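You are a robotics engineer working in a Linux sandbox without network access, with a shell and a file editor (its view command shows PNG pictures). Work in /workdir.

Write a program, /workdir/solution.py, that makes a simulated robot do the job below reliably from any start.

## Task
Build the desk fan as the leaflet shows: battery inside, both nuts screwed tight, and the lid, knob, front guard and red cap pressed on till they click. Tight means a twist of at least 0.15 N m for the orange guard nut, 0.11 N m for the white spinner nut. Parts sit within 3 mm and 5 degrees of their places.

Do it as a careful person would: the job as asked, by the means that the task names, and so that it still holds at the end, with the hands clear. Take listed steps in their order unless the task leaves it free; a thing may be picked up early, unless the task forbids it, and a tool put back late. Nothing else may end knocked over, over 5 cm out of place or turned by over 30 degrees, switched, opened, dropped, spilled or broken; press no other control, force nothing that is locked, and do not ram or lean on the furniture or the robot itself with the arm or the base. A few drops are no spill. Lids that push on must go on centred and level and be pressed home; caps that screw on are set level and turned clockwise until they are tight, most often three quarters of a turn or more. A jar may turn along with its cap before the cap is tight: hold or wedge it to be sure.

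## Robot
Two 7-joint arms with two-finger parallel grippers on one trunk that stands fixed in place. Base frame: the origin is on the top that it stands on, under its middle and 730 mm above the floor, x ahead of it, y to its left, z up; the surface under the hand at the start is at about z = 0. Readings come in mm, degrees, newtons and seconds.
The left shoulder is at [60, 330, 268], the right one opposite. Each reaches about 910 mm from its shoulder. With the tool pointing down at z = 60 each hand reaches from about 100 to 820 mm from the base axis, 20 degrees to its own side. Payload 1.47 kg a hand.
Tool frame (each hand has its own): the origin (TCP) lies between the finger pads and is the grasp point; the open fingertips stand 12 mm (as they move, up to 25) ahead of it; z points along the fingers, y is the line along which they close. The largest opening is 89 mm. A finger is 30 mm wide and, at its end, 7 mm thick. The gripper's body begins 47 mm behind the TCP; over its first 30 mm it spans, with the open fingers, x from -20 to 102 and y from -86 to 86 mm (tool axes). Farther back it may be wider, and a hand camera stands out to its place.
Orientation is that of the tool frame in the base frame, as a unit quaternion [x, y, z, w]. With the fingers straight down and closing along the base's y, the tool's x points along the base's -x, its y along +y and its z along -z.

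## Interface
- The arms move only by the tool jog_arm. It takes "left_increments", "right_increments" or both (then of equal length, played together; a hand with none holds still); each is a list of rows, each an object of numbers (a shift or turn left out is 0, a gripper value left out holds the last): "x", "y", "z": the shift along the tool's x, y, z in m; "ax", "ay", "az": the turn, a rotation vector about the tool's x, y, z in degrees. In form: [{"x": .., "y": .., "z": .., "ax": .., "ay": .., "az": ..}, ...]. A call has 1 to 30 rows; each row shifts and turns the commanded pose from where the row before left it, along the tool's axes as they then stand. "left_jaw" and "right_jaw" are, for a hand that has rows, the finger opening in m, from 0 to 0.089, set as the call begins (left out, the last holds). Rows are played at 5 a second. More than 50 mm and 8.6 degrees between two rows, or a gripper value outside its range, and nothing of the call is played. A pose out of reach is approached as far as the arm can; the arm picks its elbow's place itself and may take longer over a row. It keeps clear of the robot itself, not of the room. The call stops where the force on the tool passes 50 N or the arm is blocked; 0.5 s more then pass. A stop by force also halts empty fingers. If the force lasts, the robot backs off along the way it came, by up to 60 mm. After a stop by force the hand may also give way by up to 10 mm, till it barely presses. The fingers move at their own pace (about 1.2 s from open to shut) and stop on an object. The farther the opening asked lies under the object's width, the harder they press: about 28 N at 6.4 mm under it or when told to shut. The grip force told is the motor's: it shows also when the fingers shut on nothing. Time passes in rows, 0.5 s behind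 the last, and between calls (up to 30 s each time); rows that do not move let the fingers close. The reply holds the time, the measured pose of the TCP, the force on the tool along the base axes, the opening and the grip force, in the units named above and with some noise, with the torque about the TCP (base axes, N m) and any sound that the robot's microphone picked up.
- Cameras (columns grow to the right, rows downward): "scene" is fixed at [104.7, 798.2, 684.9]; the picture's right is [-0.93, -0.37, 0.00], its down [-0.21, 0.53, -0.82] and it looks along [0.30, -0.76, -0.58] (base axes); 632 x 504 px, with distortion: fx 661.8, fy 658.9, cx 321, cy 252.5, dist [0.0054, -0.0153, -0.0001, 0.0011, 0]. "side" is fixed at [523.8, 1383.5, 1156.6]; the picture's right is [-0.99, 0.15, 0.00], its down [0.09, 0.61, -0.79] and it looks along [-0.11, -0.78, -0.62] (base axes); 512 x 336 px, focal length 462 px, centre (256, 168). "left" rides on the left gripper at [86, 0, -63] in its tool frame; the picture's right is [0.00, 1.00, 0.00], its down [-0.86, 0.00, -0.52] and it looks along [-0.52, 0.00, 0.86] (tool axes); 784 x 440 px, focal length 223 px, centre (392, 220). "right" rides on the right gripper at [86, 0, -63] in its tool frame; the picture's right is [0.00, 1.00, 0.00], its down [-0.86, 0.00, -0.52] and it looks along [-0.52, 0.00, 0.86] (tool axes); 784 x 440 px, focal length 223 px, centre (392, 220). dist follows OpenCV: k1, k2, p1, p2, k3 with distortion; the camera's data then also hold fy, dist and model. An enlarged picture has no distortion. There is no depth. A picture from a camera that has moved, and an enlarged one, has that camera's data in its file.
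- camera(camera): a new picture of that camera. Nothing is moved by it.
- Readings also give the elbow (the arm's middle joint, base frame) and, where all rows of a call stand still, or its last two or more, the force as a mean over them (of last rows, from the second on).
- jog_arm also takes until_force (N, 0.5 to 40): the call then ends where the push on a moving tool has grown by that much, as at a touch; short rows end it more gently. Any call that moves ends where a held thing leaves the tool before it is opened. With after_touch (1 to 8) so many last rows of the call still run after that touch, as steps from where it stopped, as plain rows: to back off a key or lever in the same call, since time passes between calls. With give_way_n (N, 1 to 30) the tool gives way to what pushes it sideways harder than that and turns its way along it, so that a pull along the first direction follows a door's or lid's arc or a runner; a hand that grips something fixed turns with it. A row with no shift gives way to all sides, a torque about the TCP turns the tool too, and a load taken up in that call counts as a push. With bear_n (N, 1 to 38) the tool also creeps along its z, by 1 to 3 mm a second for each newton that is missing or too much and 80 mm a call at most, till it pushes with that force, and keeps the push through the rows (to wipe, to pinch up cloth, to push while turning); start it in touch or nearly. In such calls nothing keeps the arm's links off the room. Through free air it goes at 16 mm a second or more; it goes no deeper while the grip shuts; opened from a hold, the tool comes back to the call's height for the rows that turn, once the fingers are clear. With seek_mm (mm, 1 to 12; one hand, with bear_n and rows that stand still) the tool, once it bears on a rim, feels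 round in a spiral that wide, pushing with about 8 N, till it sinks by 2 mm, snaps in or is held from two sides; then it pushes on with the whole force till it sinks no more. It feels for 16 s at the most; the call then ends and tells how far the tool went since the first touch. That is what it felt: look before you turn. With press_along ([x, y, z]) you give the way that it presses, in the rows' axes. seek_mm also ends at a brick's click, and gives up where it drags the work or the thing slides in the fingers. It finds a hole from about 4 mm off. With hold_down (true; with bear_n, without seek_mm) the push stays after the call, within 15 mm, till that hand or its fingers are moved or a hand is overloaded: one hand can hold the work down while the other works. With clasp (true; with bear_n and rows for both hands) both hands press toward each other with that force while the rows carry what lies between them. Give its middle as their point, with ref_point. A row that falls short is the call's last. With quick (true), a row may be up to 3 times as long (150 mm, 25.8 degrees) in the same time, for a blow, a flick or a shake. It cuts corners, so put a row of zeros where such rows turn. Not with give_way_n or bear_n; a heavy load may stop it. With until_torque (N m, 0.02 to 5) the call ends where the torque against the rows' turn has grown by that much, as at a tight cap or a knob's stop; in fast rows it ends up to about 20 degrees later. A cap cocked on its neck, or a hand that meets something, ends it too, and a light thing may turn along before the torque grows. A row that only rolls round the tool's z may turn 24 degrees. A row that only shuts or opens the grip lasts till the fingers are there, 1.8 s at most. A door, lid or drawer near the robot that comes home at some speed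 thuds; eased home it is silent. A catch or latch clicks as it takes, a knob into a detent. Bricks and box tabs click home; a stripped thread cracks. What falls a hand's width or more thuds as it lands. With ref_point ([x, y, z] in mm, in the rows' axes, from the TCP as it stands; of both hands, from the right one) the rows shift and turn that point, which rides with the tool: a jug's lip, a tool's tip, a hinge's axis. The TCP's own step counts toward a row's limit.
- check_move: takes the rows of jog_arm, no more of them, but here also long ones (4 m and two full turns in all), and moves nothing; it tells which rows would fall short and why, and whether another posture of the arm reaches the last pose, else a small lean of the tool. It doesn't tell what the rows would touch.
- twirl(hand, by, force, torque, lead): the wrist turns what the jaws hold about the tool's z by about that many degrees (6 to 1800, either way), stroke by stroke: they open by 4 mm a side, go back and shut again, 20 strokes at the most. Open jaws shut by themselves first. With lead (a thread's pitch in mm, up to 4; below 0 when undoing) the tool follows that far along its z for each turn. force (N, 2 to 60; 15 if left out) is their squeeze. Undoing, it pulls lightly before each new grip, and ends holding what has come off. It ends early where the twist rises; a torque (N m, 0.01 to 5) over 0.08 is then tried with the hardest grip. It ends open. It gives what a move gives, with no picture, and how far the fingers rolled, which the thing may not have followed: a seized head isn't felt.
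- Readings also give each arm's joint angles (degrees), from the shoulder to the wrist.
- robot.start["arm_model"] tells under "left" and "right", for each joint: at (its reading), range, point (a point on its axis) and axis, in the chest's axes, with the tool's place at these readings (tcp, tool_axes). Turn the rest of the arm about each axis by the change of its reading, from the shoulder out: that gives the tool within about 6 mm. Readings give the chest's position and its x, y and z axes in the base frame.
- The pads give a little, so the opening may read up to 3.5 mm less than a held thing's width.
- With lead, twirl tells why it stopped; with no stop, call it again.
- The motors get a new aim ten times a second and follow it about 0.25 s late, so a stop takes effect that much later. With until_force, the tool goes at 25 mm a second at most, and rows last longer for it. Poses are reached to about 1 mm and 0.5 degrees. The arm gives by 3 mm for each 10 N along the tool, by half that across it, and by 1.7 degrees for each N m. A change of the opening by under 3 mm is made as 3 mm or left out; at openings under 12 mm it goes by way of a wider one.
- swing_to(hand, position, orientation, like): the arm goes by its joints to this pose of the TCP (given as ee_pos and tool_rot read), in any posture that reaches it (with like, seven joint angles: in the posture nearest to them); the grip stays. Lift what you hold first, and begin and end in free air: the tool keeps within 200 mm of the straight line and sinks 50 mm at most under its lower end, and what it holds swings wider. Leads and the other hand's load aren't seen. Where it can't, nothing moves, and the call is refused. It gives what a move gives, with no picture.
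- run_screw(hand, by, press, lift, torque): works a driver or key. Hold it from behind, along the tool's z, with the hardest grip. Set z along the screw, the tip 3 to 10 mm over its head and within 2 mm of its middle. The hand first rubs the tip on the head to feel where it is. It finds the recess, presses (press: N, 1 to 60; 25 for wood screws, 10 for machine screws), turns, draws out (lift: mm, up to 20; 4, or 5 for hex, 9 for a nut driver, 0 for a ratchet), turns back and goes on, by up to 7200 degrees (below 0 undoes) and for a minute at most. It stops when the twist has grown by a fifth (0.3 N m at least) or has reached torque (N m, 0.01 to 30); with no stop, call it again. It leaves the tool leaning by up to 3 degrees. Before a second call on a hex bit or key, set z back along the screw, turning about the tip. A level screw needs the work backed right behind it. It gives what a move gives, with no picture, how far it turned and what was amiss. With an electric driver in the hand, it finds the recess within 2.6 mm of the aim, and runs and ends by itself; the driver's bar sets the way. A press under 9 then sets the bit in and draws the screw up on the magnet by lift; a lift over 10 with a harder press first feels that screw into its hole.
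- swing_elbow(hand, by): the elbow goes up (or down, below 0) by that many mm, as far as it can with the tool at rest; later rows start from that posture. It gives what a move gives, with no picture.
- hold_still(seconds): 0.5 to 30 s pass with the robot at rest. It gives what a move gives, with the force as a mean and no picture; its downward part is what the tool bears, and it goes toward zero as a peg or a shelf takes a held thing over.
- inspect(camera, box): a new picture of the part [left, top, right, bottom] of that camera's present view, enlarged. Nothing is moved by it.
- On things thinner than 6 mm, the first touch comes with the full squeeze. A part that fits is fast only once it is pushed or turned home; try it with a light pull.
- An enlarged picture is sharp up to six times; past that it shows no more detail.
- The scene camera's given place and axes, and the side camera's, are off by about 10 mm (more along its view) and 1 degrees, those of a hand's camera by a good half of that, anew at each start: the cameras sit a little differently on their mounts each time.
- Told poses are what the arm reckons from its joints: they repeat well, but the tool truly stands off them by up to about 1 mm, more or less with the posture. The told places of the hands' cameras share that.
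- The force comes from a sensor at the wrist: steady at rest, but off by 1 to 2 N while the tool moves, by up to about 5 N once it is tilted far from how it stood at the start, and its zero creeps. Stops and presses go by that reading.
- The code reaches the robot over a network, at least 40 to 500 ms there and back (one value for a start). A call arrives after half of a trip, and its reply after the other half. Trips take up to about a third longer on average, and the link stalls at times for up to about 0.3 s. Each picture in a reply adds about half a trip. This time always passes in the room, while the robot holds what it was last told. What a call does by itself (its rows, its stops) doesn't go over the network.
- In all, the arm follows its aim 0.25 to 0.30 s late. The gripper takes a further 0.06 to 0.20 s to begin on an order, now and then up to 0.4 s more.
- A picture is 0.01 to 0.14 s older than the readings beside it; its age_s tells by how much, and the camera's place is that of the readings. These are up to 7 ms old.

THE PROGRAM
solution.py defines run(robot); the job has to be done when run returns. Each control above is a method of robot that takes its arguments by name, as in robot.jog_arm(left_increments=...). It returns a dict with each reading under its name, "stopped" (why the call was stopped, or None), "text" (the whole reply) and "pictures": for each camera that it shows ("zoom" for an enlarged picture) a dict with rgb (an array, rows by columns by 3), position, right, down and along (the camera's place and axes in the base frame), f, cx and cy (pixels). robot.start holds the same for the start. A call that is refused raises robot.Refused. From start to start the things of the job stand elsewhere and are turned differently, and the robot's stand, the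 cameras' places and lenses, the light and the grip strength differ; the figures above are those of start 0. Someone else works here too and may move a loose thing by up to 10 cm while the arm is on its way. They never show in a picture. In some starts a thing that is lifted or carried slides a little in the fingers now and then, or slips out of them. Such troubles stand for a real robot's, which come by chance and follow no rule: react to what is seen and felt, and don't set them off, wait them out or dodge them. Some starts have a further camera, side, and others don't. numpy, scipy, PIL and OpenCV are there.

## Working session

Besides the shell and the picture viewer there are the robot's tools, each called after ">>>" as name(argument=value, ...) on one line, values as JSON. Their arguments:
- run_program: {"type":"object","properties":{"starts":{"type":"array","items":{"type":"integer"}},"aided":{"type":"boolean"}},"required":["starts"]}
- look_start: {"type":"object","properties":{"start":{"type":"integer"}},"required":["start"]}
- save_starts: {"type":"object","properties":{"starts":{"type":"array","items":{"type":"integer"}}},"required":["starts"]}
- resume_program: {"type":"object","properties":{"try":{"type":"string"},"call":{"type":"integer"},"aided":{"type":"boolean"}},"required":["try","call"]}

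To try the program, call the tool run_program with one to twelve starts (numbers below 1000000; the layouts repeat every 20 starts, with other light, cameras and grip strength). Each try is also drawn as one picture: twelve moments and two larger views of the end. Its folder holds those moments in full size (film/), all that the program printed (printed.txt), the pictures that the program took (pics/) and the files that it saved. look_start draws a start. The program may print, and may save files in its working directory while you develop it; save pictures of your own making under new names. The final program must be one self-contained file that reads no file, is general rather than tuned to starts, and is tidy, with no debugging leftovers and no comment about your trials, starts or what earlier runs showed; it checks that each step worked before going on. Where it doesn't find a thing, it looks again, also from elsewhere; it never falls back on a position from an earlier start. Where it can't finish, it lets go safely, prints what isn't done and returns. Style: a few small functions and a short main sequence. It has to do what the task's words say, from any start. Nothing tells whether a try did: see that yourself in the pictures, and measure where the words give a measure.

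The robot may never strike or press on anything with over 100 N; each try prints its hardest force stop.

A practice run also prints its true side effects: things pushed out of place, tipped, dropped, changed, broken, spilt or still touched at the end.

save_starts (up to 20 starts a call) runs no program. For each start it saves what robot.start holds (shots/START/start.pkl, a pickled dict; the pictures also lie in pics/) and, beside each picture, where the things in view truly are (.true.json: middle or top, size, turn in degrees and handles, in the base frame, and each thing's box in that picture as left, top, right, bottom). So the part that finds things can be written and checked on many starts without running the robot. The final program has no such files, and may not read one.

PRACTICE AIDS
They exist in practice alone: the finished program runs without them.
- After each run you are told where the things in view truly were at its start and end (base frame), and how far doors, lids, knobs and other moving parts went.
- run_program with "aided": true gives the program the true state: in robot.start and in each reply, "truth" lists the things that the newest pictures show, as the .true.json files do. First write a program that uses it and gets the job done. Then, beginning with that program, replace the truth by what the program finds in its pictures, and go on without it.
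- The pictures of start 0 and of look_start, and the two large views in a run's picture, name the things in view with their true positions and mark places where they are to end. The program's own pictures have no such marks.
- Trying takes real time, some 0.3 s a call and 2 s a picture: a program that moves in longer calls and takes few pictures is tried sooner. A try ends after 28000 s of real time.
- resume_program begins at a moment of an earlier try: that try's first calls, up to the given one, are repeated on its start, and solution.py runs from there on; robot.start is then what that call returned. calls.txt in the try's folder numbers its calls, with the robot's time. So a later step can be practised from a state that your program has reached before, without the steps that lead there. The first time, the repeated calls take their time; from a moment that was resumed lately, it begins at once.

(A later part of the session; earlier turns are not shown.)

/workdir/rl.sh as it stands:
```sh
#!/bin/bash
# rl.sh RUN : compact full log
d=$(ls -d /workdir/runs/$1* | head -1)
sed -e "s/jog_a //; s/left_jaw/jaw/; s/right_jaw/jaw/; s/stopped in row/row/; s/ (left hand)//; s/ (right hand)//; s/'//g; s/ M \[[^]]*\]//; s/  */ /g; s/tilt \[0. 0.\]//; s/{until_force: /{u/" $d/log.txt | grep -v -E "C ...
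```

```bash
cd /workdir && grep -h "sight" runs/032_start24/log.txt | cut -c1-150;  ./rl.sh 032_start24 554 640 170 | grep -v -E "posture|seat|\{u6\}" | cut -c1-170 | grep -v -E "FOUND (front|red)|fit (front|red)" | head -70
```

```text
[101   204s]    sight base  [282.38  -2.3    4.  ] yaw 0.0 tilt [0. 0.] q 0.86 moved [-0.08 -0.42  0.  ] T [282.0, -2.0, 85.0] -90.0 0
[119   230s]    sight base  [282.37  -2.32   4.  ] yaw 0.1 tilt [0. 0.] q 0.82 moved [-0.01 -0.02  0.  ] T [282.0, -2.0, 85.0] -90.0 0
[135   266s]    sight base  [282.67  -2.13   4.  ] yaw -0.1 tilt [0. 0.] q 0.62 moved [0.3 0.2 0. ] T [282.0, -2.0, 85.0] -90.0 0
[350   523s]    sight base  [282.55  -1.4    4.  ] yaw 0.0 tilt [0. 0.] q 0.76 moved [-0.13  0.72  0.  ] T [282.0, -2.0, 85.0] -90.0 0
[365   559s]    sight base  [282.45  -2.59   4.  ] yaw 0.1 tilt [0. 0.] q 0.75 moved [-0.1  -1.18  0.  ] T [283.0, -2.0, 85.0] -90.0 0
[403   630s]    sight base  [282.79  -1.84   4.  ] yaw 0.2 tilt [0. 0.] q 0.83 moved [0.34 0.74 0.  ] T [283.0, -2.0, 85.0] -90.0 0
[420   657s]    sight base  [282.59  -2.01   4.  ] yaw 0.1 tilt [0. 0.] q 0.74 moved [-0.2  -0.17  0.  ] T [283.0, -2.0, 85.0] -90.0 0
[455   727s]    sight base  [282.6  -2.5   4. ] yaw 0.0 tilt [0. 0.] q 0.65 moved [ 0.01 -0.49  0.  ] T [283.0, -2.0, 85.0] -90.0 0
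[489   790s]    sight rear guard  [351.6   -1.65 109.4 ] yaw 0.0 tilt [0. 0.] q 0.82 moved [1.3  0.79 0.  ] T [351.0, -2.0, 129.0] -116.0 0
[528  1022s]    sight guard nut  [350.62  -2.2  112.2 ] yaw 0.0 tilt [0. 0.] q 0.97 moved [-0.98 -0.54  0.  ] T [351.0, -2.0, 119.0] 29.0 0
[554 1072s] r -> [396.9, -119.0, 268.2] y150.9 t8.0 j [-15, 122, 48] el [32, -292, 562] w 25.5 21.2 F [0.0, 0.2, -0.2] 
[555 1075s] r {jaw: 0.035} -> [372.4, -53.9, 269.6] y-168.1 t8.0 j [-8, 115, 22] el [62, -296, 564] w 34.6 0.0 F [0.1, 0.0, -0.3] [heard: thud]
[556 1077s] r {jaw: 0.035} -> [372.4, -53.9, 269.6] y-168.1 t8.0 j [-8, 115, 22] el [62, -296, 564] w 34.6 0.1 F [0.1, 0.1, -0.1] 
[556 1077s] setback injected drop
[556 1077s] SETBACK injected drop
[557 1079s] r {jaw: 0.034} -> [372.4, -53.9, 269.6] y-168.1 t8.0 j [-8, 115, 22] el [62, -296, 564] w 34.6 0.1 F [0.1, 0.1, -0.1] 
[558 1080s] swing r {hand: right, by: 250} -> [372.4, -53.9, 269.6] y-168.1 t8.0 j [-8, 115, 22] el [62, -296, 564] w 34.6 0.0 F [0.1, 0.0, -0.2] [right hand out of reach
[559 1080s] fit spinner nut [ 398.16 -136.82 3.63] yaw 0.0  q 0.00 moved [0. 0. 0.] T [417.0, -177.0, 17.0] -124.0 86
[559 1080s] fit spinner nut 2 [ 398.16 -136.82 3.63] yaw 0.0  q 0.00 moved [0. 0. 0.] T [417.0, -177.0, 17.0] -124.0 86
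[560 1087s] r -> [283.3, -1.5, 289.5] y0.0 t0.1 j [-18, 123, -132] el [8, -327, 561] w 34.6 0.0 F [0.2, 0.2, -0.1] 
[562 1087s] fit spinner nut [ 417.42 -177.19 4. ] yaw 0.0  q 0.95 moved [-1.5 1.06 0. ] T [417.0, -177.0, 17.0] -124.0 86
[562 1087s] fit spinner nut [ 415.42 -175.56 7.08] yaw 0.0  q 0.97 moved [-0. 0.01 0. ] T [417.0, -177.0, 17.0] -124.0 86
[562 1087s] FOUND spinner nut 0 [ 415.42 -175.56 7.08] yaw 0.0 
[563 1087s] grasp [ 415.42 -175.56 35.93] yaw -120.0  room 14.0
[564 1096s] r {jaw: 0.04} -> [416.2, -175.5, 269.0] y-119.8 t0.2 j [-19, 128, -44] el [12, -304, 561] w 39.5 0.0 F [-0.1, 0.3, 0.0] 
[565 1099s] r {jaw: 0.04} -> [415.1, -175.9, 81.4] y-120.0 t0.2 j [-1, 145, -37] el [104, -309, 562] w 39.5 0.0 F [0.3, 0.4, -0.1] 
[566 1099s] fit spinner nut [ 412.52 -185.18 -2.11] yaw 0.0 tilt [-18.14 0.84] q 0.75 moved [-2.9 -9.62 -9.18] T [417.0, -177.0, 17.0] -124.0 86
[566 1099s] setback the spinner nut has moved
[566 1099s] SETBACK the spinner nut has moved
[567 1102s] r {jaw: 0.0395} -> [415.2, -175.9, 81.6] y-120.0 t0.2 j [-1, 145, -37] el [104, -309, 562] w 39.5 0.1 F [0.3, 0.3, -0.1] 
[568 1103s] r -> [415.4, -176.0, 106.5] y-120.0 t0.1 j [-5, 144, -39] el [83, -307, 564] w 39.5 0.0 F [0.3, 0.4, -0.1] 
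[569 1105s] r {jaw: 0.04} -> [415.3, -175.9, 126.6] y-120.0 t0.1 j [-8, 143, -40] el [68, -306, 565] w 39.5 0.0 F [0.1, 0.3, -0.3] 
[570 1106s] swing r {hand: right, by: 250} -> [415.2, -176.0, 126.4] y-120.0 t0.2 j [-8, 143, -40] el [68, -306, 565] w 39.5 0.0 F [0.2, 0.3, -0.2] [right hand out of rea
[571 1106s] fit spinner nut [ 413.15 -183.34 -2.72] yaw -0.0 tilt [-18.14 0.84] q 0.71 moved [ 0.63 1.84 -0.61] T [417.0, -177.0, 17.0] -124.0 86
[571 1106s] fit spinner nut 1 [ 413.57 -180.9 -4.12] yaw 135.5  q 0.94 moved [13.27 17.62 37.42] T [417.0, -177.0, 17.0] -124.0 86
[571 1106s] FOUND spinner nut 1 [ 413.57 -180.9 -4.12] yaw 135.5 
[572 1106s] grasp [ 406.36 -173.82 29.18] yaw 135.5 tilt [-16.82 -17.12] room -8.6
[573 1113s] r -> [414.7, -176.2, 269.8] y-120.0 t0.1 j [-20, 128, -44] el [9, -302, 560] w 39.5 0.0 F [0.0, 0.4, -0.3] 
[574 1117s] r {jaw: 0.04} -> [335.7, -103.4, 252.9] y135.4 t24.1 j [-56, 136, 63] el [-129, -196, 455] w 39.5 0.1 F [0.8, 0.3, -0.4] 
[575 1120s] r {jaw: 0.04} -> [392.5, -155.8, 83.2] y137.4 t19.6 j [-38, 152, 53] el [-31, -167, 500] w 39.5 0.1 F [-17.8, -1.8, 44.0] 
[576 1120s] fit spinner nut 1 [ 424.77 -172.27 6.02] yaw 138.8 tilt [ 20.26 -34.92] q 0.85 moved [11.2 8.63 10.15] T [417.0, -177.0, 17.0] -124.0 86
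[576 1120s] setback the spinner nut has moved
[576 1120s] SETBACK the spinner nut has moved
[577 1122s] r {jaw: 0.0395} -> [393.2, -155.8, 83.3] y137.1 t19.6 j [-38, 152, 53] el [-31, -166, 499] w 39.5 0.1 F [-15.5, -1.4, 43.0] 
[578 1124s] r -> [387.9, -154.2, 95.1] y135.1 t23.0 j [-44, 150, 59] el [-54, -155, 480] w 39.5 0.1 F [3.1, -1.7, 5.0] 
[579 1126s] r {jaw: 0.04} -> [380.4, -148.2, 111.5] y135.5 t24.1 j [-47, 150, 60] el [-72, -161, 474] w 39.5 0.0 F [0.4, 0.5, -0.4] 
[580 1127s] swing r {hand: right, by: 250} -> [380.4, -148.3, 111.3] y135.5 t24.1 j [-15, 151, 100] el [25, -277, 559] w 39.5 0.1 F [0.6, 0.5, -0.6] [right hand out of re
[581 1127s] fit spinner nut [ 419.32 -171.67 2.27] yaw 138.8 tilt [ 20.26 -34.92] q 0.63 moved [-5.45 0.6 -3.75] T [417.0, -177.0, 17.0] -124.0 86
[581 1127s] fit spinner nut 1 [ 416.59 -176.66 11.11] yaw 136.3  q 0.93 moved [0. 0. 0.] T [417.0, -177.0, 17.0] -124.0 86
[581 1127s] FOUND spinner nut 1 [ 416.59 -176.66 11.11] yaw 136.3 
[582 1127s] grasp [ 411.94 -172.21 43.5 ] yaw 136.3 tilt [-10.36 -10.84] room 4.7
[583 1134s] r -> [334.2, -102.9, 256.6] y135.5 t24.1 j [-32, 137, 88] el [-66, -298, 536] w 39.5 0.1 F [0.4, 0.3, -0.5] 
[584 1136s] r {jaw: 0.04} -> [369.5, -132.0, 263.7] y136.3 t15.0 j [-28, 135, 76] el [-41, -303, 547] w 39.5 0.1 F [0.5, 0.5, -0.6] 
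[585 1138s] r {jaw: 0.04} -> [403.1, -163.2, 86.4] y136.2 t14.7 j [-5, 150, 92] el [78, -297, 563] w 39.5 0.1 F [0.5, 0.2, -0.1] 
[586 1138s] fit spinner nut 1 [ 418.59 -178.23 11.11] yaw 136.2  q 0.91 moved [ 2. -1.57 0. ] T [417.0, -177.0, 17.0] -124.0 86
[592 1151s] r {u4.5} -> [414.4, -173.4, 43.4] y136.3 t15.1 j [6, 148, 107] el [138, -314, 555] w 39.5 0.0 F [0.4, 0.3, -0.3] 
[593 1151s] fit spinner nut 1 [ 417.68 -177.18 6.03] yaw 134.0  q 0.96 moved [-0.91 1.05 -5.08] T [417.0, -177.0, 17.0] -124.0 86
[593 1151s] setback the spinner nut has moved
[593 1151s] SETBACK the spinner nut has moved
[594 1154s] r {jaw: 0.0395} -> [414.4, -173.4, 43.4] y136.3 t15.1 j [6, 148, 107] el [138, -314, 555] w 39.5 0.1 F [0.3, 0.3, -0.3] 
[595 1156s] r -> [409.0, -169.6, 66.9] y136.3 t15.1 j [0, 149, 98] el [105, -304, 561] w 39.5 0.0 F [0.3, 0.5, -0.4] 
[596 1157s] r {jaw: 0.04} -> [406.1, -165.6, 86.1] y136.2 t15.2 j [-5, 149, 93] el [81, -298, 563] w 39.5 0.0 F [0.4, 0.3, -0.4] 
[597 1158s] swing r {hand: right, by: 250} -> [406.0, -165.6, 85.9] y136.2 t15.1 j [-5, 149, 93] el [81, -298, 563] w 39.5 0.0 F [0.3, 0.2, -0.4] [right hand out of reach
[598 1158s] fit spinner nut [ 414.49 -174.19 6.03] yaw 134.0  q 0.65 moved [-3.19 2.98 0. ] T [417.0, -177.0, 17.0] -124.0 86
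[598 1158s] fit spinner nut 1 [ 417.87 -177.47 8.82] yaw 136.1  q 0.89 moved [0. 0. 0.] T [417.0, -177.0, 17.0] -124.0 86
[598 1158s] FOUND spinner nut 1 [ 417.87 -177.47 8.82] yaw 136.1 
[599 1158s] grasp [ 413.24 -173.01 41.2 ] yaw 136.1 tilt [-10.41 -10.8 ] room 4.9
[600 1167s] r -> [370.5, -132.6, 264.3] y136.2 t15.2 j [-28, 135, 76] el [-42, -303, 546] w 39.5 0.0 F [0.3, 0.3, -0.4] 
[601 1168s] r {jaw: 0.04} -> [370.2, -131.6, 262.9] y136.3 t15.1 j [-28, 135, 76] el [-41, -302, 547] w 39.5 0.0 F [0.3, 0.3, -0.4] 
[602 1170s] r {jaw: 0.04} -> [404.3, -164.9, 85.0] y135.8 t15.1 j [-5, 149, 93] el [81, -298, 563] w 39.5 0.0 F [0.1, 0.2, -0.2] 
[603 1170s] fit spinner nut 1 [ 417.94 -177.69 8.82] yaw 136.2  q 0.93 moved [ 0.07 -0.22 0. ] T [417.0, -177.0, 17.0] -124.0 86
[609 1183s] r {u4.5} -> [412.6, -173.1, 40.9] y136.3 t15.1 j [7, 148, 108] el [140, -314, 554] w 39.5 0.2 F [0.4, 0.4, -0.3] 
[610 1183s] fit spinner nut 1 [ 417.6 -177.18 6.03] yaw 133.9  q 0.97 moved [-0.34 0.51 -2.79] T [417.0, -177.0, 17.0] -124.0 86
[611 1186s] r {jaw: 0.017} -> [412.5, -173.1, 40.8] y136.3 t15.1 j [7, 148, 108] el [140, -314, 554] w 25.1 20.5 F [0.2, 0.4, -0.2] 
[612 1189s] r {u4.5} -> [407.2, -167.1, 69.9] y136.3 t15.1 j [-1, 149, 98] el [101, -303, 562] w 25.1 16.6 F [0.3, 0.4, -0.6] 
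[613 1189s] held spinner nut 1 [ 411.42 -171.13 34.08] yaw 136.4 tilt [-0.5 0.45] q 1.00 moved [-0.53 0.64 -0.91] T [411.0, -171.0, 46.0] -125.0 87
[614 1192s] r -> [370.3, -131.0, 263.5] y136.3 t15.1 j [-28, 135, 76] el [-41, -301, 546] w 25.1 16.4 F [0.5, 0.5, -0.4] 
[615 1195s] r -> [213.0, -524.9, 263.7] y-170.6 t15.1 j [-78, 151, -26] el [-218, -373, 365] w 25.1 17.3 F [0.3, 0.5, -0.5] 
[616 1197s] r -> [267.3, -513.5, 60.9] y-170.6 t15.1 j [-61, 168, -15] el [-178, -427, 418] w 25.1 17.2 F [0.0, 0.6, -0.1] 
[617 1200s] r {u4.5} -> [268.2, -513.8, 37.0] y-170.6 t15.1 j [-58, 167, -12] el [-167, -444, 423] w 25.1 17.7 F [0.0, 0.5, 0.5] row 11: TOUCH 
```

```bash
cd /workdir && ls && wc -l src/*.py && cat build.sh && cat src/a_geom.py src/b_parts.py
```

```text
__pycache__
build.sh
col.py
dev.py
g1.py
g2.py
g3.py
g4.py
geo.py
lg.sh
lib0.py
m.png
mont.py
o1.txt
o2.txt
obs.pkl
pics
pk.py
prm_l0.json
prm_r0.json
refit.py
refit2.py
rep2.py
replay.py
rl.sh
runs
shots
sm.sh
sm2.sh
solution.py
solution_025.py
src
src_draft
src_v2
src_v3
src_v4
src_v5
start0
t1.py
t10.py
t11.py
t12.py
t13.py
t14.py
t15.py
t16.py
t17.py
t18.py
t2.py
t3.py
t4.py
t5.py
t6.py
t7.py
t8.py
t9.py
t_vis.py
v
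   86 src/a_geom.py
   84 src/b_parts.py
  147 src/c_vision.py
  189 src/d_hand.py
   50 src/e_exp.py
   15 src/e_exp2.py
  410 src/e_work.py
   26 src/f_drop.py
   12 src/f_look.py
   15 src/f_right.py
   17 src/f_try.py
  402 src/tmp.py
   31 src/y_inject.py
  112 src/z_debug.py
 1596 total
#!/bin/bash
# build.sh main [nodebug | state.pkl]
cd /workdir/src
cat a_geom.py b_parts.py c_vision.py d_hand.py $1 > ../solution.py
if [ "$2" != nodebug ]; then cat z_debug.py >> ../solution.py; fi
if [ -f "/workdir/$2" ]; then echo "_STATE = '$(base64 -w0 /workdir/$2)'" >> ../solution.py; fi
python3 -m py_compile ../solution.py; wc -l ../solution.py
from contextlib import suppress
from dataclasses import dataclass, replace

import cv2
import numpy as np
from scipy.optimize import least_squares
from scipy.spatial.transform import Rotation

TRAY_Z = 4.
inv = np.linalg.inv
norm = np.linalg.norm


# ---------------------------------------------------------------- geometry

def frame(xyz=(0, 0, 0), yaw=0., tilt=(0, 0)):
    T = np.eye(4)
    turn = Rotation.from_rotvec([*tilt, 0], degrees=True) * Rotation.from_euler('z', yaw, degrees=True)
    T[:3] = np.c_[turn.as_matrix(), xyz]
    return T


def apply(T, points):
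    return np.asarray(points, float) @ T[:3, :3].T + T[:3, 3]


def yaw_of(T):
    return np.degrees(np.arctan2(T[1, 0] - T[0, 1], T[0, 0] + T[1, 1]))


def tilt_of(T):
    return np.degrees(np.arccos(np.clip(T[2, 2], -1, 1)))


def upright(T):
    return frame(T[:3, 3], yaw_of(T))


def wrap(angle, period=360.):
    return (angle + period / 2) % period - period / 2


# An edge is a row of samples: place, tangent, the normals of the two faces that meet there, and a vector as long as its rounding.
# It shows where just one of them faces the camera: as the outline of a 'top' or an 'underside', as a mark seen from 'above'
# or 'below', or as the 'foot' of a wall.

def edge(xy, along, z, kind, rounding):
    along, up = np.c_[along, np.zeros(len(xy))], np.tile([0., 0., 1.], (len(xy), 1))
    out = np.cross(along, up)
    face, side = {'top': (up, out), 'underside': (-up, out), 'above': (up, 0), 'below': (-up, 0), 'foot': (out - .15 * up, 0)}[kind]
    place = np.c_[xy, z * up[:, 2]] - rounding * (out + face)
    return np.stack(np.broadcast_arrays(place, along, face, side, rounding * out), 1)


def ring(r, z, kind='above', rounding=0., at=(0, 0), n=60):
    a = np.arange(n) * 2 * np.pi / n
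    return edge(at + r * np.c_[np.cos(a), np.sin(a)], np.c_[-np.sin(a), np.cos(a)], z, kind, rounding)


def rect(x, y, z, kind='above', rounding=0., at=(0, 0), n=20, trim=.12):
    corners = np.array([[-x, -y], [x, -y], [x, y], [-x, y]]) / 2 + at
    runs = np.roll(corners, -1, 0) - corners
    xy = (corners[:, None] + np.linspace(trim, 1 - trim, n)[:, None] * runs[:, None]).reshape(-1, 2)
    return edge(xy, np.repeat(runs / norm(runs, axis=1, keepdims=True), n, 0), z, kind, rounding)


def flanks(r, low, high):
    """The two straight outlines of a cylinder: its axis, rounded by its radius."""
    return np.array([[(0, 0, z), (0, 0, way), (0, 0, 0), (0, 0, 0), (r, 0, 0)] for z in np.arange(low, high, .5) for way in (1, -1)])


def disc(r):
    return lambda x, y: np.hypot(x, y) < r


def band(inner, outer):
    return lambda x, y: abs(np.hypot(x, y) - (inner + outer) / 2) < (outer - inner) / 2


def slab(length, width, at=(0, 0)):
    return lambda x, y: (abs(x - at[0]) < length / 2) & (abs(y - at[1]) < width / 2)


def vanes(x, y):
    r, a = np.hypot(x, y), np.radians(wrap(np.degrees(np.arctan2(y, x)), 120))
    return (r < 14) | (r * abs(np.sin(a)) < np.interp(r * np.cos(a), [12, 45, 62, 71, 72], [7, 22, 20, 9, -1]))


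# ---------------------------------------------------------------- the kit
# Lengths are in mm. Each part has its origin in the middle of its underside.

@dataclass(frozen=True, eq=False)
class Part:
    name: str
    colour: str
    shape: object       # its plan
    level: float        # the height at which the plan is seen
    radius: float
    height: float
    edges: list
    period: int = 0     # the turn after which it looks the same, 0 if it is round
    sure: float = .88   # the share of its edges that has to match for a search to end
    bulk: list = ()     # further outlines that the hand has to keep clear of
    width: float = 0    # what the fingers span,
    tips: float = 0     # how high their tips stand,
    offset: float = 0   # how far from the middle,
    turn: float = 0     # how they are turned,
    slack: float = 8    # and how far they may open at the seat
    seat: tuple = (0, 0, 0, 0)  # x, y, z and turn on the base
    onto: object = None  # what it is aimed at
    entry: float = 0    # how far over the seat it may first touch,
    rest: float = 0     # how far over it it lies before it is pressed or screwed home,
    lowest: float = -3  # and how low the hand goes in feeling for it
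    clicks: bool = False
    torque: float = 0
    quarters: list = ()  # if it has fallen over: the height of its middle before and after each quarter turn that stands it up


def postures(part, wall, *marks):
    """A round part upside down, upright and on its side. The marks on its underside and its wall show once it has fallen over."""
    def tipped(by, shift, edges, **changes):
        turn = frame(tilt=(0, by))[:3, :3]
        return replace(part, edges=[edge @ turn.T + np.pad([shift], ((0, 4), (0, 0))) for edge in (*part.edges, *edges)], **changes)
    r, half = part.width / 2, part.height / 2
    return [tipped(180, (0, 0, part.height), marks, tips=4, quarters=[(half, r), (r, half)]), part,
            tipped(-90, (half, 0, r), (*marks, wall), tips=r - 7, quarters=[(r, half)], height=2 * r, period=360)]


BAY, PIN, SHAFT = (-61.6, 21.9), (-61.4, -52.), (67.7, 0.)
BODY = [rect(215.3, 156.1, 33.4, 'top', 1, n=40), rect(215, 155.9, 3.6, 'foot', n=40),
        ring(32.2, 105.6, 'top', 1.8, SHAFT), ring(7, 128, at=SHAFT, n=20)]

BASE = Part('base', 'pale', lambda x, y: slab(215, 156)(x, y) & ~slab(62, 68, BAY)(x, y), 33, 133, 162,
            BODY + [rect(66.1, 72, 31.3, 'underside', at=BAY)], period=360,
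            bulk=[rect(215, 156, 33.4, n=40, trim=0), ring(3, 162, at=SHAFT, n=4)])
SHUT_BASE = replace(BASE, shape=slab(215, 156),
                    edges=BODY + [rect(73.9, 79.3, 38.2, 'top', 1.4, BAY), rect(73.9, 79.3, 34.4, 'underside', 1.4, BAY)])
BATTERY = Part('battery', 'green', slab(70, 37), 14, 40, 19,
               [rect(70.3, 37.2, 19, 'top', 4.6), rect(70.3, 37.2, 0, 'underside', 4.6)], period=180, bulk=[rect(70, 37, 19, trim=0)],
               width=37, tips=12, slack=4, seat=(*BAY, 9.5, 90), onto=BASE, entry=25, rest=2.5, lowest=2.5)
SUNK_BATTERY = replace(BATTERY, edges=BATTERY.edges[:1])
ENDWISE_BATTERY = replace(BATTERY, width=70, tips=8, turn=90, slack=8)
FLIPPED_BATTERY = replace(ENDWISE_BATTERY, quarters=[(9.5, 18.5), (18.5, 9.5)])
EDGEWISE_BATTERY = replace(ENDWISE_BATTERY, height=37, tips=26, quarters=[(18.5, 9.5)],
                           edges=[rect(70.3, 19, 37.2, 'top', 4.6), rect(70.3, 19, 0, 'underside', 4.6)])
LID = Part('lid', 'pale', slab(80, 74), 8, 55, 19,
           [rect(79.3, 73.9, 8.7, 'top', 1.4), rect(79.3, 73.9, 4.9, 'underside', 1.4), rect(33.4, 11.8, 19, 'top', 1.8, n=8)], period=180,
           bulk=[rect(79, 74, 8.7, trim=0)], width=12, tips=10.5, seat=(*BAY, 29.5, 90), onto=BASE, entry=5, rest=3, clicks=True)
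KNOB = Part('knob', 'yellow', disc(14), 12, 14, 17, [ring(13.55, 17.4, 'top', 2.7), ring(13.55, 0, 'underside')],
            width=27, tips=5, seat=(*PIN, 34.5, 0), onto=SHUT_BASE, entry=11, rest=2, clicks=True)
REAR_GUARD = Part('rear guard', 'pale', band(80, 87), 38, 87, 40,
                  [ring(86.2, 40, n=120), ring(82.2, 40, n=120), ring(32, 3), ring(14.3, 3)],
                  sure=.7, width=4, tips=31, offset=84, seat=(*SHAFT, 105.4, 0), onto=SHUT_BASE, entry=19)
GUARD_RIM = replace(REAR_GUARD, edges=REAR_GUARD.edges[:2])
GUARD_NUT = Part('guard nut', 'orange', band(14, 22), 12, 22, 14, [ring(22, 14.2), ring(14.2, 14.2), ring(22, .3, 'underside')],
                 width=44, tips=4, seat=(*SHAFT, 108.2, 0), onto=REAR_GUARD, entry=16, rest=6, torque=.22)
BLADE = Part('blade', 'blue', vanes, 11, 72, 22, [ring(14, 22), ring(3.3, 22, n=24), ring(14, 0, 'underside', n=24)], period=120,
             sure=.7, bulk=[ring(70, 18), ring(45, 20)], width=28, tips=15.5, seat=(*SHAFT, 128, -90), onto=GUARD_NUT, entry=34)
SPINNER = Part('spinner nut', 'pale', disc(12), 17, 13, 21, [ring(13.1, 18.5, 'top', 2.7), ring(13.1, .5, 'underside')],
               width=26, tips=4, seat=(*SHAFT, 150, 0), onto=BLADE, entry=12, rest=6, torque=.16)
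FRONT_GUARD = Part('front guard', 'blue', band(82, 90), 10, 90, 57,
                   [ring(22, 57), ring(8.45, 57, n=30), ring(90, 12, n=120), ring(82.4, 12, n=120)], bulk=[ring(80, 40), ring(52, 52)],
                   sure=.7, width=44, tips=47.5, seat=(*SHAFT, 138, 0), onto=GUARD_RIM, entry=8, rest=2, clicks=True)
CAP = Part('red cap', 'red', disc(19), 13, 19, 18, [ring(19, 16.6, 'top', 2.1), ring(19.1, 7.1, 'underside')],
           width=38, tips=9, seat=(*SHAFT, 188, 0), onto=FRONT_GUARD, entry=7, rest=2, clicks=True)
PARTS = [BATTERY, LID, KNOB, REAR_GUARD, GUARD_NUT, BLADE, SPINNER, FRONT_GUARD, CAP]
POSTURES = {BATTERY: [BATTERY, EDGEWISE_BATTERY],
            KNOB: postures(KNOB, flanks(13.55, 1, 15), ring(3.5, 0, 'below', n=40)),
            SPINNER: postures(SPINNER, flanks(13.1, 2, 16), ring(3.3, 0, 'below', n=40)),
            CAP: postures(CAP, flanks(19, 8, 15), ring(6.5, 0, 'below', n=40), ring(19.1, 7.1, 'below'))}
```

```bash
cd /workdir && cat src/c_vision.py
```

```text
# ---------------------------------------------------------------- seeing

HUES = {'red': (2, 11, .5), 'orange': (21, 7, .5), 'yellow': (47, 8, .6), 'green': (127, 45, .33), 'blue': (216, 14, .35)}


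class View:
    """A picture together with the pose of the camera that took it."""

    def __init__(self, picture, camera):
        self.camera, self.f = camera, picture['f']
        self.centre = np.array([picture['cx'], picture['cy']]) - .5
        self.rgb = cv2.GaussianBlur(picture['rgb'].astype(np.float32), (0, 0), 1.)
        self.size = np.array(self.rgb.shape[1::-1])
        self.hidden = np.zeros(self.rgb.shape[:2], np.uint8)

    def project(self, points, nudge=np.eye(4)):
        """Pixels of the points, and how many pixels a millimetre spans there."""
        q = apply(inv(self.camera @ nudge), points)
        scale = self.f / np.maximum(q[..., 2], 1)
        return q[..., :2] * scale[..., None] + self.centre, scale

    def hide(self, points):
        """Edges are not looked for where a thing with these corners stands."""
        cv2.fillConvexPoly(self.hidden, cv2.convexHull(np.clip(self.project(points)[0], -9999, 9999).astype(np.int32)), 1)

    def sample(self, uv):
        return cv2.remap(self.rgb, uv.astype(np.float32), None, cv2.INTER_LINEAR)


def hsv(rgb):
    return cv2.split(cv2.cvtColor(rgb / 255, cv2.COLOR_RGB2HSV))


def tint(rgb, colour):
    """The saturation of those pixels that have a colour's hue."""
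    (hue, saturation, value), (middle, spread, _) = hsv(rgb), HUES[colour]
    return saturation * (abs(wrap(hue - middle)) < spread) * (value > .1)


def colour_map(rgb, colour):
    """How well each pixel fits a colour, from 0 to 1; 'pale' is any grey brighter than the tray."""
    if colour in HUES:
        return (tint(rgb, colour) > HUES[colour][2]).astype(np.float32)
    _, saturation, value = hsv(rgb)
    grey = (saturation < .3) & (value > .06)
    tray = np.percentile(value[grey], 15) if grey.any() else 1
    return (grey * np.clip((value / tray - 1.4) / .6, 0, 1)).astype(np.float32)


def edge_map(rgb):
    shade = np.log(rgb.mean(2) + 10)
    return np.minimum(np.hypot(cv2.Sobel(shade, -1, 1, 0), cv2.Sobel(shade, -1, 0, 1)) / .6, 1)


def spot(view, part, middle, half, z=TRAY_Z, outline=False, count=3):
    """Rough poses of a part that stands at height z, found in a top view by its colour or its outline; the best first."""
    step, margin = (3., 30.) if part.radius > 100 else (2., 12.)
    k = int((part.radius + margin) / step)
    xs, ys = (m + np.arange(-int(h / step) - k, int(h / step) + k + 1) * step for m, h in zip(middle, np.broadcast_to(half, 2)))
    x, y = np.meshgrid(xs, ys)
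    top = view.sample(view.project(np.dstack([x, y, x * 0 + z + part.level]))[0])
    seen = edge_map(top) if outline else colour_map(top, part.colour)
    grid = np.dstack([*np.meshgrid(*[np.arange(-k, k + 1) * step] * 2), np.zeros((2 * k + 1,) * 2)])
    yaws, scores = np.arange(0, part.period or 1, 4), []
    for yaw in yaws:
        inside = part.shape(*apply(frame(yaw=-yaw), grid).transpose(2, 0, 1)[:2])
        if outline:
            inside = cv2.morphologyEx(inside.astype(np.uint8), cv2.MORPH_GRADIENT, np.ones((3, 3))) > 0
        away = cv2.distanceTransform((~inside).astype(np.uint8), cv2.DIST_L2, 3) * step
        around = (away > 2) & (away < margin)
        scores.append(cv2.filter2D(seen, -1, inside / inside.sum() - around / around.sum())[k:-k, k:-k])
    best, turn, x, y = np.max(scores, 0), np.argmax(scores, 0), x[k:-k, k:-k], y[k:-k, k:-k]
    found = []
    while len(found) < count and best.max() > .35:
        i = np.unravel_index(best.argmax(), best.shape)
        found.append(frame([x[i], y[i], z], yaws[turn[i]]))
        best[np.hypot(x - x[i], y - y[i]) < part.radius] = 0
    return found


def trace(view, part, pose, reach, nudge):
    """Search across each visible edge sample for the picture's edge: samples, pixels, normals, found."""
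    points, tangents, faces, sides, rounding = np.concatenate(part.edges).transpose(1, 0, 2)
    to_camera = (inv(pose) @ view.camera @ nudge)[:3, 3] - points
    tangents = np.where((np.cross(tangents, to_camera) * sides).sum(1, keepdims=True) < 0, -tangents, tangents)
    bulge = np.cross(tangents, to_camera)
    points = points + bulge * (norm(rounding, axis=1) / norm(bulge, axis=1))[:, None]
    uv, scale = view.project(apply(pose, points), nudge)
    shown = ((to_camera * faces).sum(1) >= 0) != ((to_camera * sides).sum(1) > 0)
    shown &= (abs(uv - view.size / 2) < view.size / 2 - 5).all(1)
    shown[shown] = view.hidden[tuple(uv[shown].astype(int).T[::-1])] == 0
    points, uv = points[shown], uv[shown]
    if len(points) < 8:
        return points[:0], uv[:0], uv[:0], np.zeros(0, bool)
    along = view.project(apply(pose, points + .1 * tangents[shown]), nudge)[0] - uv
    along /= norm(along, axis=1, keepdims=True)
    across = along[:, ::-1] * [1, -1]
    span = np.clip(reach * np.median(scale[shown]), 2.5, 100)
    s = np.arange(-np.ceil(span) - 4, np.ceil(span) + 4.1, .5)
    profile = sum(view.sample((uv + k * along)[:, None] + s[:, None] * across[:, None]) for k in (-3, -1.5, 0, 1.5, 3)) / 5
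    slope, s = norm(profile[:, 8:-6] - profile[:, 6:-8], axis=2), s[8:-8]
    before, here, after = slope[:, :-2], slope[:, 1:-1], slope[:, 2:]
    merit = (here >= before) * (here >= after) * (here > 2.5) * np.sqrt(here) * np.exp(-(s / span) ** 2)
    if part.colour in HUES:
        own = tint(profile, part.colour)
        fading, outline = own[:, 16:] - own[:, :-16], np.c_[sides, rounding][shown].any(1, keepdims=True)
        merit *= np.where(outline, np.maximum(fading - .05, 0), .25 + abs(fading))
    at = np.arange(len(uv)), merit.argmax(1)
    offset = s[at[1]] + .25 * (before - after)[at] / np.minimum((before + after - 2 * here)[at], -1e-6)
    return points, uv + offset[:, None] * across, across, merit[at] > 0


def fit(views, part, pose, slack, reach=4., axes=None, camera_slack=(0,) * 6):
    """Adjust a pose, and if asked the camera's mount, till the part's edges lie on those in the pictures.

    The slacks tell how far x, y, z (mm) and the turns about them (degrees) may be off, in the part's or the given axes.
    Returns the pose, the share of the edges that matched, and the mount's correction.
    """
    slack = np.r_[slack[:5], part.period and slack[5], camera_slack].astype(float)
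    free, change, axes = slack > 0, np.zeros(12), pose if axes is None else axes
    within = inv(axes) @ pose

    def poses(x):
        change[free] = x
        return axes @ frame(change[:3], change[5], change[3:5]) @ within, frame(change[6:9], change[11], change[9:11])

    def misses(x):
        moved, nudge = poses(x)
        out = []
        for view, (points, target, across, found) in zip(views, traces):
            uv, scale = view.project(apply(moved, points[found]), nudge)
            out.append(((uv - target[found]) * across[found]).sum(1) / scale)
        return np.concatenate(out)

    def residuals(x):
        miss = misses(x) / max(span / 4, .2)
        return np.r_[np.sign(miss) * np.sqrt(np.log1p(miss ** 2)), x / slack[free] / 2]

    x = change[free]
    for span in np.geomspace(reach, .7, 3 + int(np.sqrt(3 * reach))):
        moved, nudge = poses(x)
        traces = [trace(view, part, moved, span, nudge) for view in views]
        x = least_squares(residuals, x, max_nfev=8).x
    matched = (abs(misses(x)) < .5).sum() / max(sum(len(t[0]) for t in traces), 30)
    return poses(x)[0], matched, poses(x)[1]
```

```bash
cd /workdir && cat src/d_hand.py
```

```text
# ---------------------------------------------------------------- moving

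FINGERS_DOWN = np.diag([-1., 1., -1., 1.])
SHOULDER = np.array([60., 330.])
TRAVEL_Z = 270.
STILL = [{'z': 0.}]


class Setback(Exception):
    """A step went wrong; it may be tried again."""


def tool(xyz, yaw):
    """Fingers down; at yaw 0 they close along y and the camera is on the robot's side."""
    return frame(xyz, yaw) @ FINGERS_DOWN


def raised(pose, by):
    return frame((0, 0, by)) @ pose


def backed(pose, by):
    return pose @ frame((0, 0, -by))


def fingertip(opening):
    """How far the fingertips stand ahead of the TCP: they swing on 55 mm links."""
    return np.sqrt(55 ** 2 - (opening / 2 - 9) ** 2) - 30


def pinch(part, tips, lean):
    """The tool with its fingertips at a place, spanning a part along y and leaning about that line."""
    return backed(tool(tips, 0) @ frame(tilt=(0, lean)), fingertip(part.width))


def clearance(pose, opening, points):
    """How far the points stay from a hand that comes to a pose along its z."""
    tips, half = fingertip(opening), opening / 2
    # Fingertips, fingers, links, body, the box on its back, and the camera: x from, x to, half width, z of the front.
    boxes = np.array([(-16, 16, half + 7, tips), (-16, 16, half + 14, tips - 8), (-14, 14, half + 25, -12),
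                      (-8, 8, 58 + opening / 3, -30), (-38, 38, 52, -44), (-56, 0, 17, -76), (0, 110, 15, -60)])
    x, y, z = apply(inv(pose), points).T[:, :, None]
    outside = np.array([np.maximum(boxes[:, 0] - x, x - boxes[:, 1]), abs(y) - boxes[:, 2], 4 * (z - boxes[:, 3])])
    return (norm(np.maximum(outside, 0), axis=0) + np.minimum(outside.max(0), 0)).min()


def camera_of(picture):
    return np.r_[np.c_[picture['right'], picture['down'], picture['along'], picture['position']], [[0, 0, 0, 1]]]


class Hand:
    def __init__(self, robot, side):
        self.robot, self.side, self.sign = robot, side, 1 if side == 'left' else -1
        self.shoulder, self.clicks = SHOULDER * (1, self.sign), 0
        self.read(robot.start)
        self.lens = robot.start['pictures'][side]
        self.mount = self.told_mount = inv(self.pose) @ camera_of(self.lens)

    def call(self, control, **arguments):
        try:
            reply = getattr(self.robot, control)(**arguments)
        except self.robot.Refused as why:
            raise Setback(f'{control} was refused: {why}')
        self.clicks += 'snap' in reply['text'].partition('heard:')[2]
        return reply

    def read(self, reply):
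        self.pose = frame(reply[self.side + '_ee_pos'])
        self.pose[:3, :3] = Rotation.from_quat(reply[self.side + '_tool_rot']).as_matrix()
        self.width = reply[self.side + '_grip_width']
        self.force = np.array(reply[self.side + '_wrist_force'])
        self.joints = reply[self.side + '_joint angles']
        return reply

    @property
    def xyz(self):
        return self.pose[:3, 3].copy()

    def heading(self, pose):
        return np.degrees(np.arctan2(*(pose[:2, 3] - self.shoulder)[::-1]))

    def wrist(self, pose):
        """How far the wrist is turned from the middle of its range, which ends with the camera facing the shoulder."""
        return wrap(yaw_of(pose @ FINGERS_DOWN) - self.heading(pose) - 180)

    def strain(self, pose):
        """How awkward a pose is: the wrist near the end of its range, the arm folded or stretched, the tool leaning."""
        wrist, reach = abs(self.wrist(pose)), norm(backed(pose, 247)[:2, 3] - self.shoulder)
        return max(wrist - 110, 0) / 2 + wrist / 100 + max(215 - reach, reach - 620, 0) / 2 + tilt_of(pose @ FINGERS_DOWN) / 3

    def jog(self, rows, jaw=None, **options):
        if jaw is not None:
            options[self.side + '_jaw'] = float(np.clip(jaw, 0, 89)) / 1000
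        return self.read(self.call('jog_arm', **{self.side + '_increments': rows}, **options))

    def move(self, goal, step=45., jaw=None, settle=2, **options):
        """Go straight to a pose, turning the way round that the wrist allows. True if a touch ended it."""
        wrist, joint = self.wrist(self.pose), self.sign * self.joints[6]
        if abs(wrist) > 100:
            wrist = joint + wrap(wrist - joint)
        turn = self.wrist(goal) - wrist + self.heading(goal) - self.heading(self.pose)
        lean = Rotation.from_matrix((frame(yaw=-turn) @ goal @ inv(self.pose))[:3, :3]).as_rotvec(degrees=True)
        shift = goal[:3, 3] - self.xyz
        n = int(np.ceil(max(norm(shift) / step, (abs(turn) + norm(lean)) / 8.3, 1)))
        share = np.cumsum(np.r_[0, .4, np.ones(n - 1), .4, .2]) / n
        start = Rotation.from_matrix(self.pose[:3, :3])
        path = [Rotation.from_euler('z', turn * s, degrees=True) * Rotation.from_rotvec(lean * s, degrees=True) * start for s in share]
        steps = [(*a.inv().apply(shift * s / 1000), *(a.inv() * b).as_rotvec(degrees=True))
                 for a, b, s in zip(path, path[1:], np.diff(share))]
        rows = [dict(zip(('x', 'y', 'z', 'ax', 'ay', 'az'), map(float, s))) for s in steps] + STILL * settle
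        for first in range(0, len(rows), 30):
            stopped = self.jog(rows[first:first + 30], jaw, **options)['stopped']
            if stopped and 'as much as was asked' in stopped:
                return True
            if stopped:
                raise Setback(stopped)
        if norm(goal[:3, 3] - self.xyz) > 15 and settle:
            raise Setback('the hand fell short of its goal')

    def feel(self, goal):
        """Go slowly, and stop at a touch."""
        return self.move(goal, step=3, until_force=4.5)

    def align(self, goal, point=(0, 0, 0)):
        """The joints move in small jerks: try again till a point that rides with the tool stands right."""
        for _ in range(5):
            if self.move(goal, step=5, until_force=6) or norm((apply(self.pose, point) - apply(goal, point))[:2]) < .35:
                break

    def rise(self):
        if self.xyz[2] < TRAVEL_Z - 5:
            self.move(backed(self.pose, TRAVEL_Z - self.xyz[2]), settle=0)

    def travel(self, goal, jaw=None):
        """Go up, across and down."""
        self.rise()
        if goal[2, 3] < TRAVEL_Z - 5:
            self.move(backed(goal, TRAVEL_Z - goal[2, 3]), jaw=jaw, settle=0)
        self.move(goal, jaw=jaw)

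    def park(self):
        self.travel(tool((320, 420 * self.sign, 290), -90 * self.sign))

    def grip(self, opening):
        self.jog(STILL * 8, opening)

    def holds(self, part):
        return -3.5 < self.width - part.width < 2.5

    def take(self, part):
        self.grip(part.width - 9)
        if not self.holds(part):
            raise Setback(f'the fingers did not close on the {part.name}')

    def lift_elbow(self):
        with suppress(Setback):
            self.read(self.call('swing_elbow', hand=self.side, by=250))

    def press(self):
        """Push on in small steps till something clicks, then take the steps back."""
        clicks, unloaded = self.clicks, self.force[2]
        for steps in range(1, 25):
            if self.jog([{'z': .0005}] * 3 + STILL * 2)['stopped']:
                return
            if self.clicks > clicks or self.force[2] - unloaded > 46:
                break
        self.jog([{'z': -.0005 * steps}] * 3 + STILL * 2)

    def look(self, part=None, pose=None, margin=10.):
        """A picture of the hand's camera, enlarged round a part if one is given."""
        size = np.array(self.lens['rgb'].shape[1::-1])
        box = np.r_[0, 0, size]
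        if part:
            q = apply(inv(self.pose @ self.mount) @ pose, np.concatenate(part.edges)[:, 0])
            scale = self.lens['f'] / np.maximum(q[:, 2:], 1)
            uv = q[:, :2] * scale + [self.lens['cx'], self.lens['cy']]
            low, high = np.clip((uv - margin * scale).min(0), 0, size), np.clip((uv + margin * scale).max(0), 0, size)
            half = max(((high - low) / size).max(), 1 / 6) * size / 2
            middle = np.clip((low + high) / 2, half, size - half)
            box = np.r_[middle - half, middle + half]
        picture = self.call('inspect', camera=self.side, box=[int(round(b)) for b in box])['pictures']['zoom']
        self.pose[:3, :3] = (camera_of(picture) @ inv(self.told_mount))[:3, :3]
        view = View(picture, self.pose @ self.mount)
        for side in (1, -1):
            view.hide(apply(self.pose, [(x, side * (self.width / 2 + y), z) for x in (-16, 16) for y in (-1, 13)
                                        for z in (-40, fingertip(self.width) + 1)]))
        return view
```

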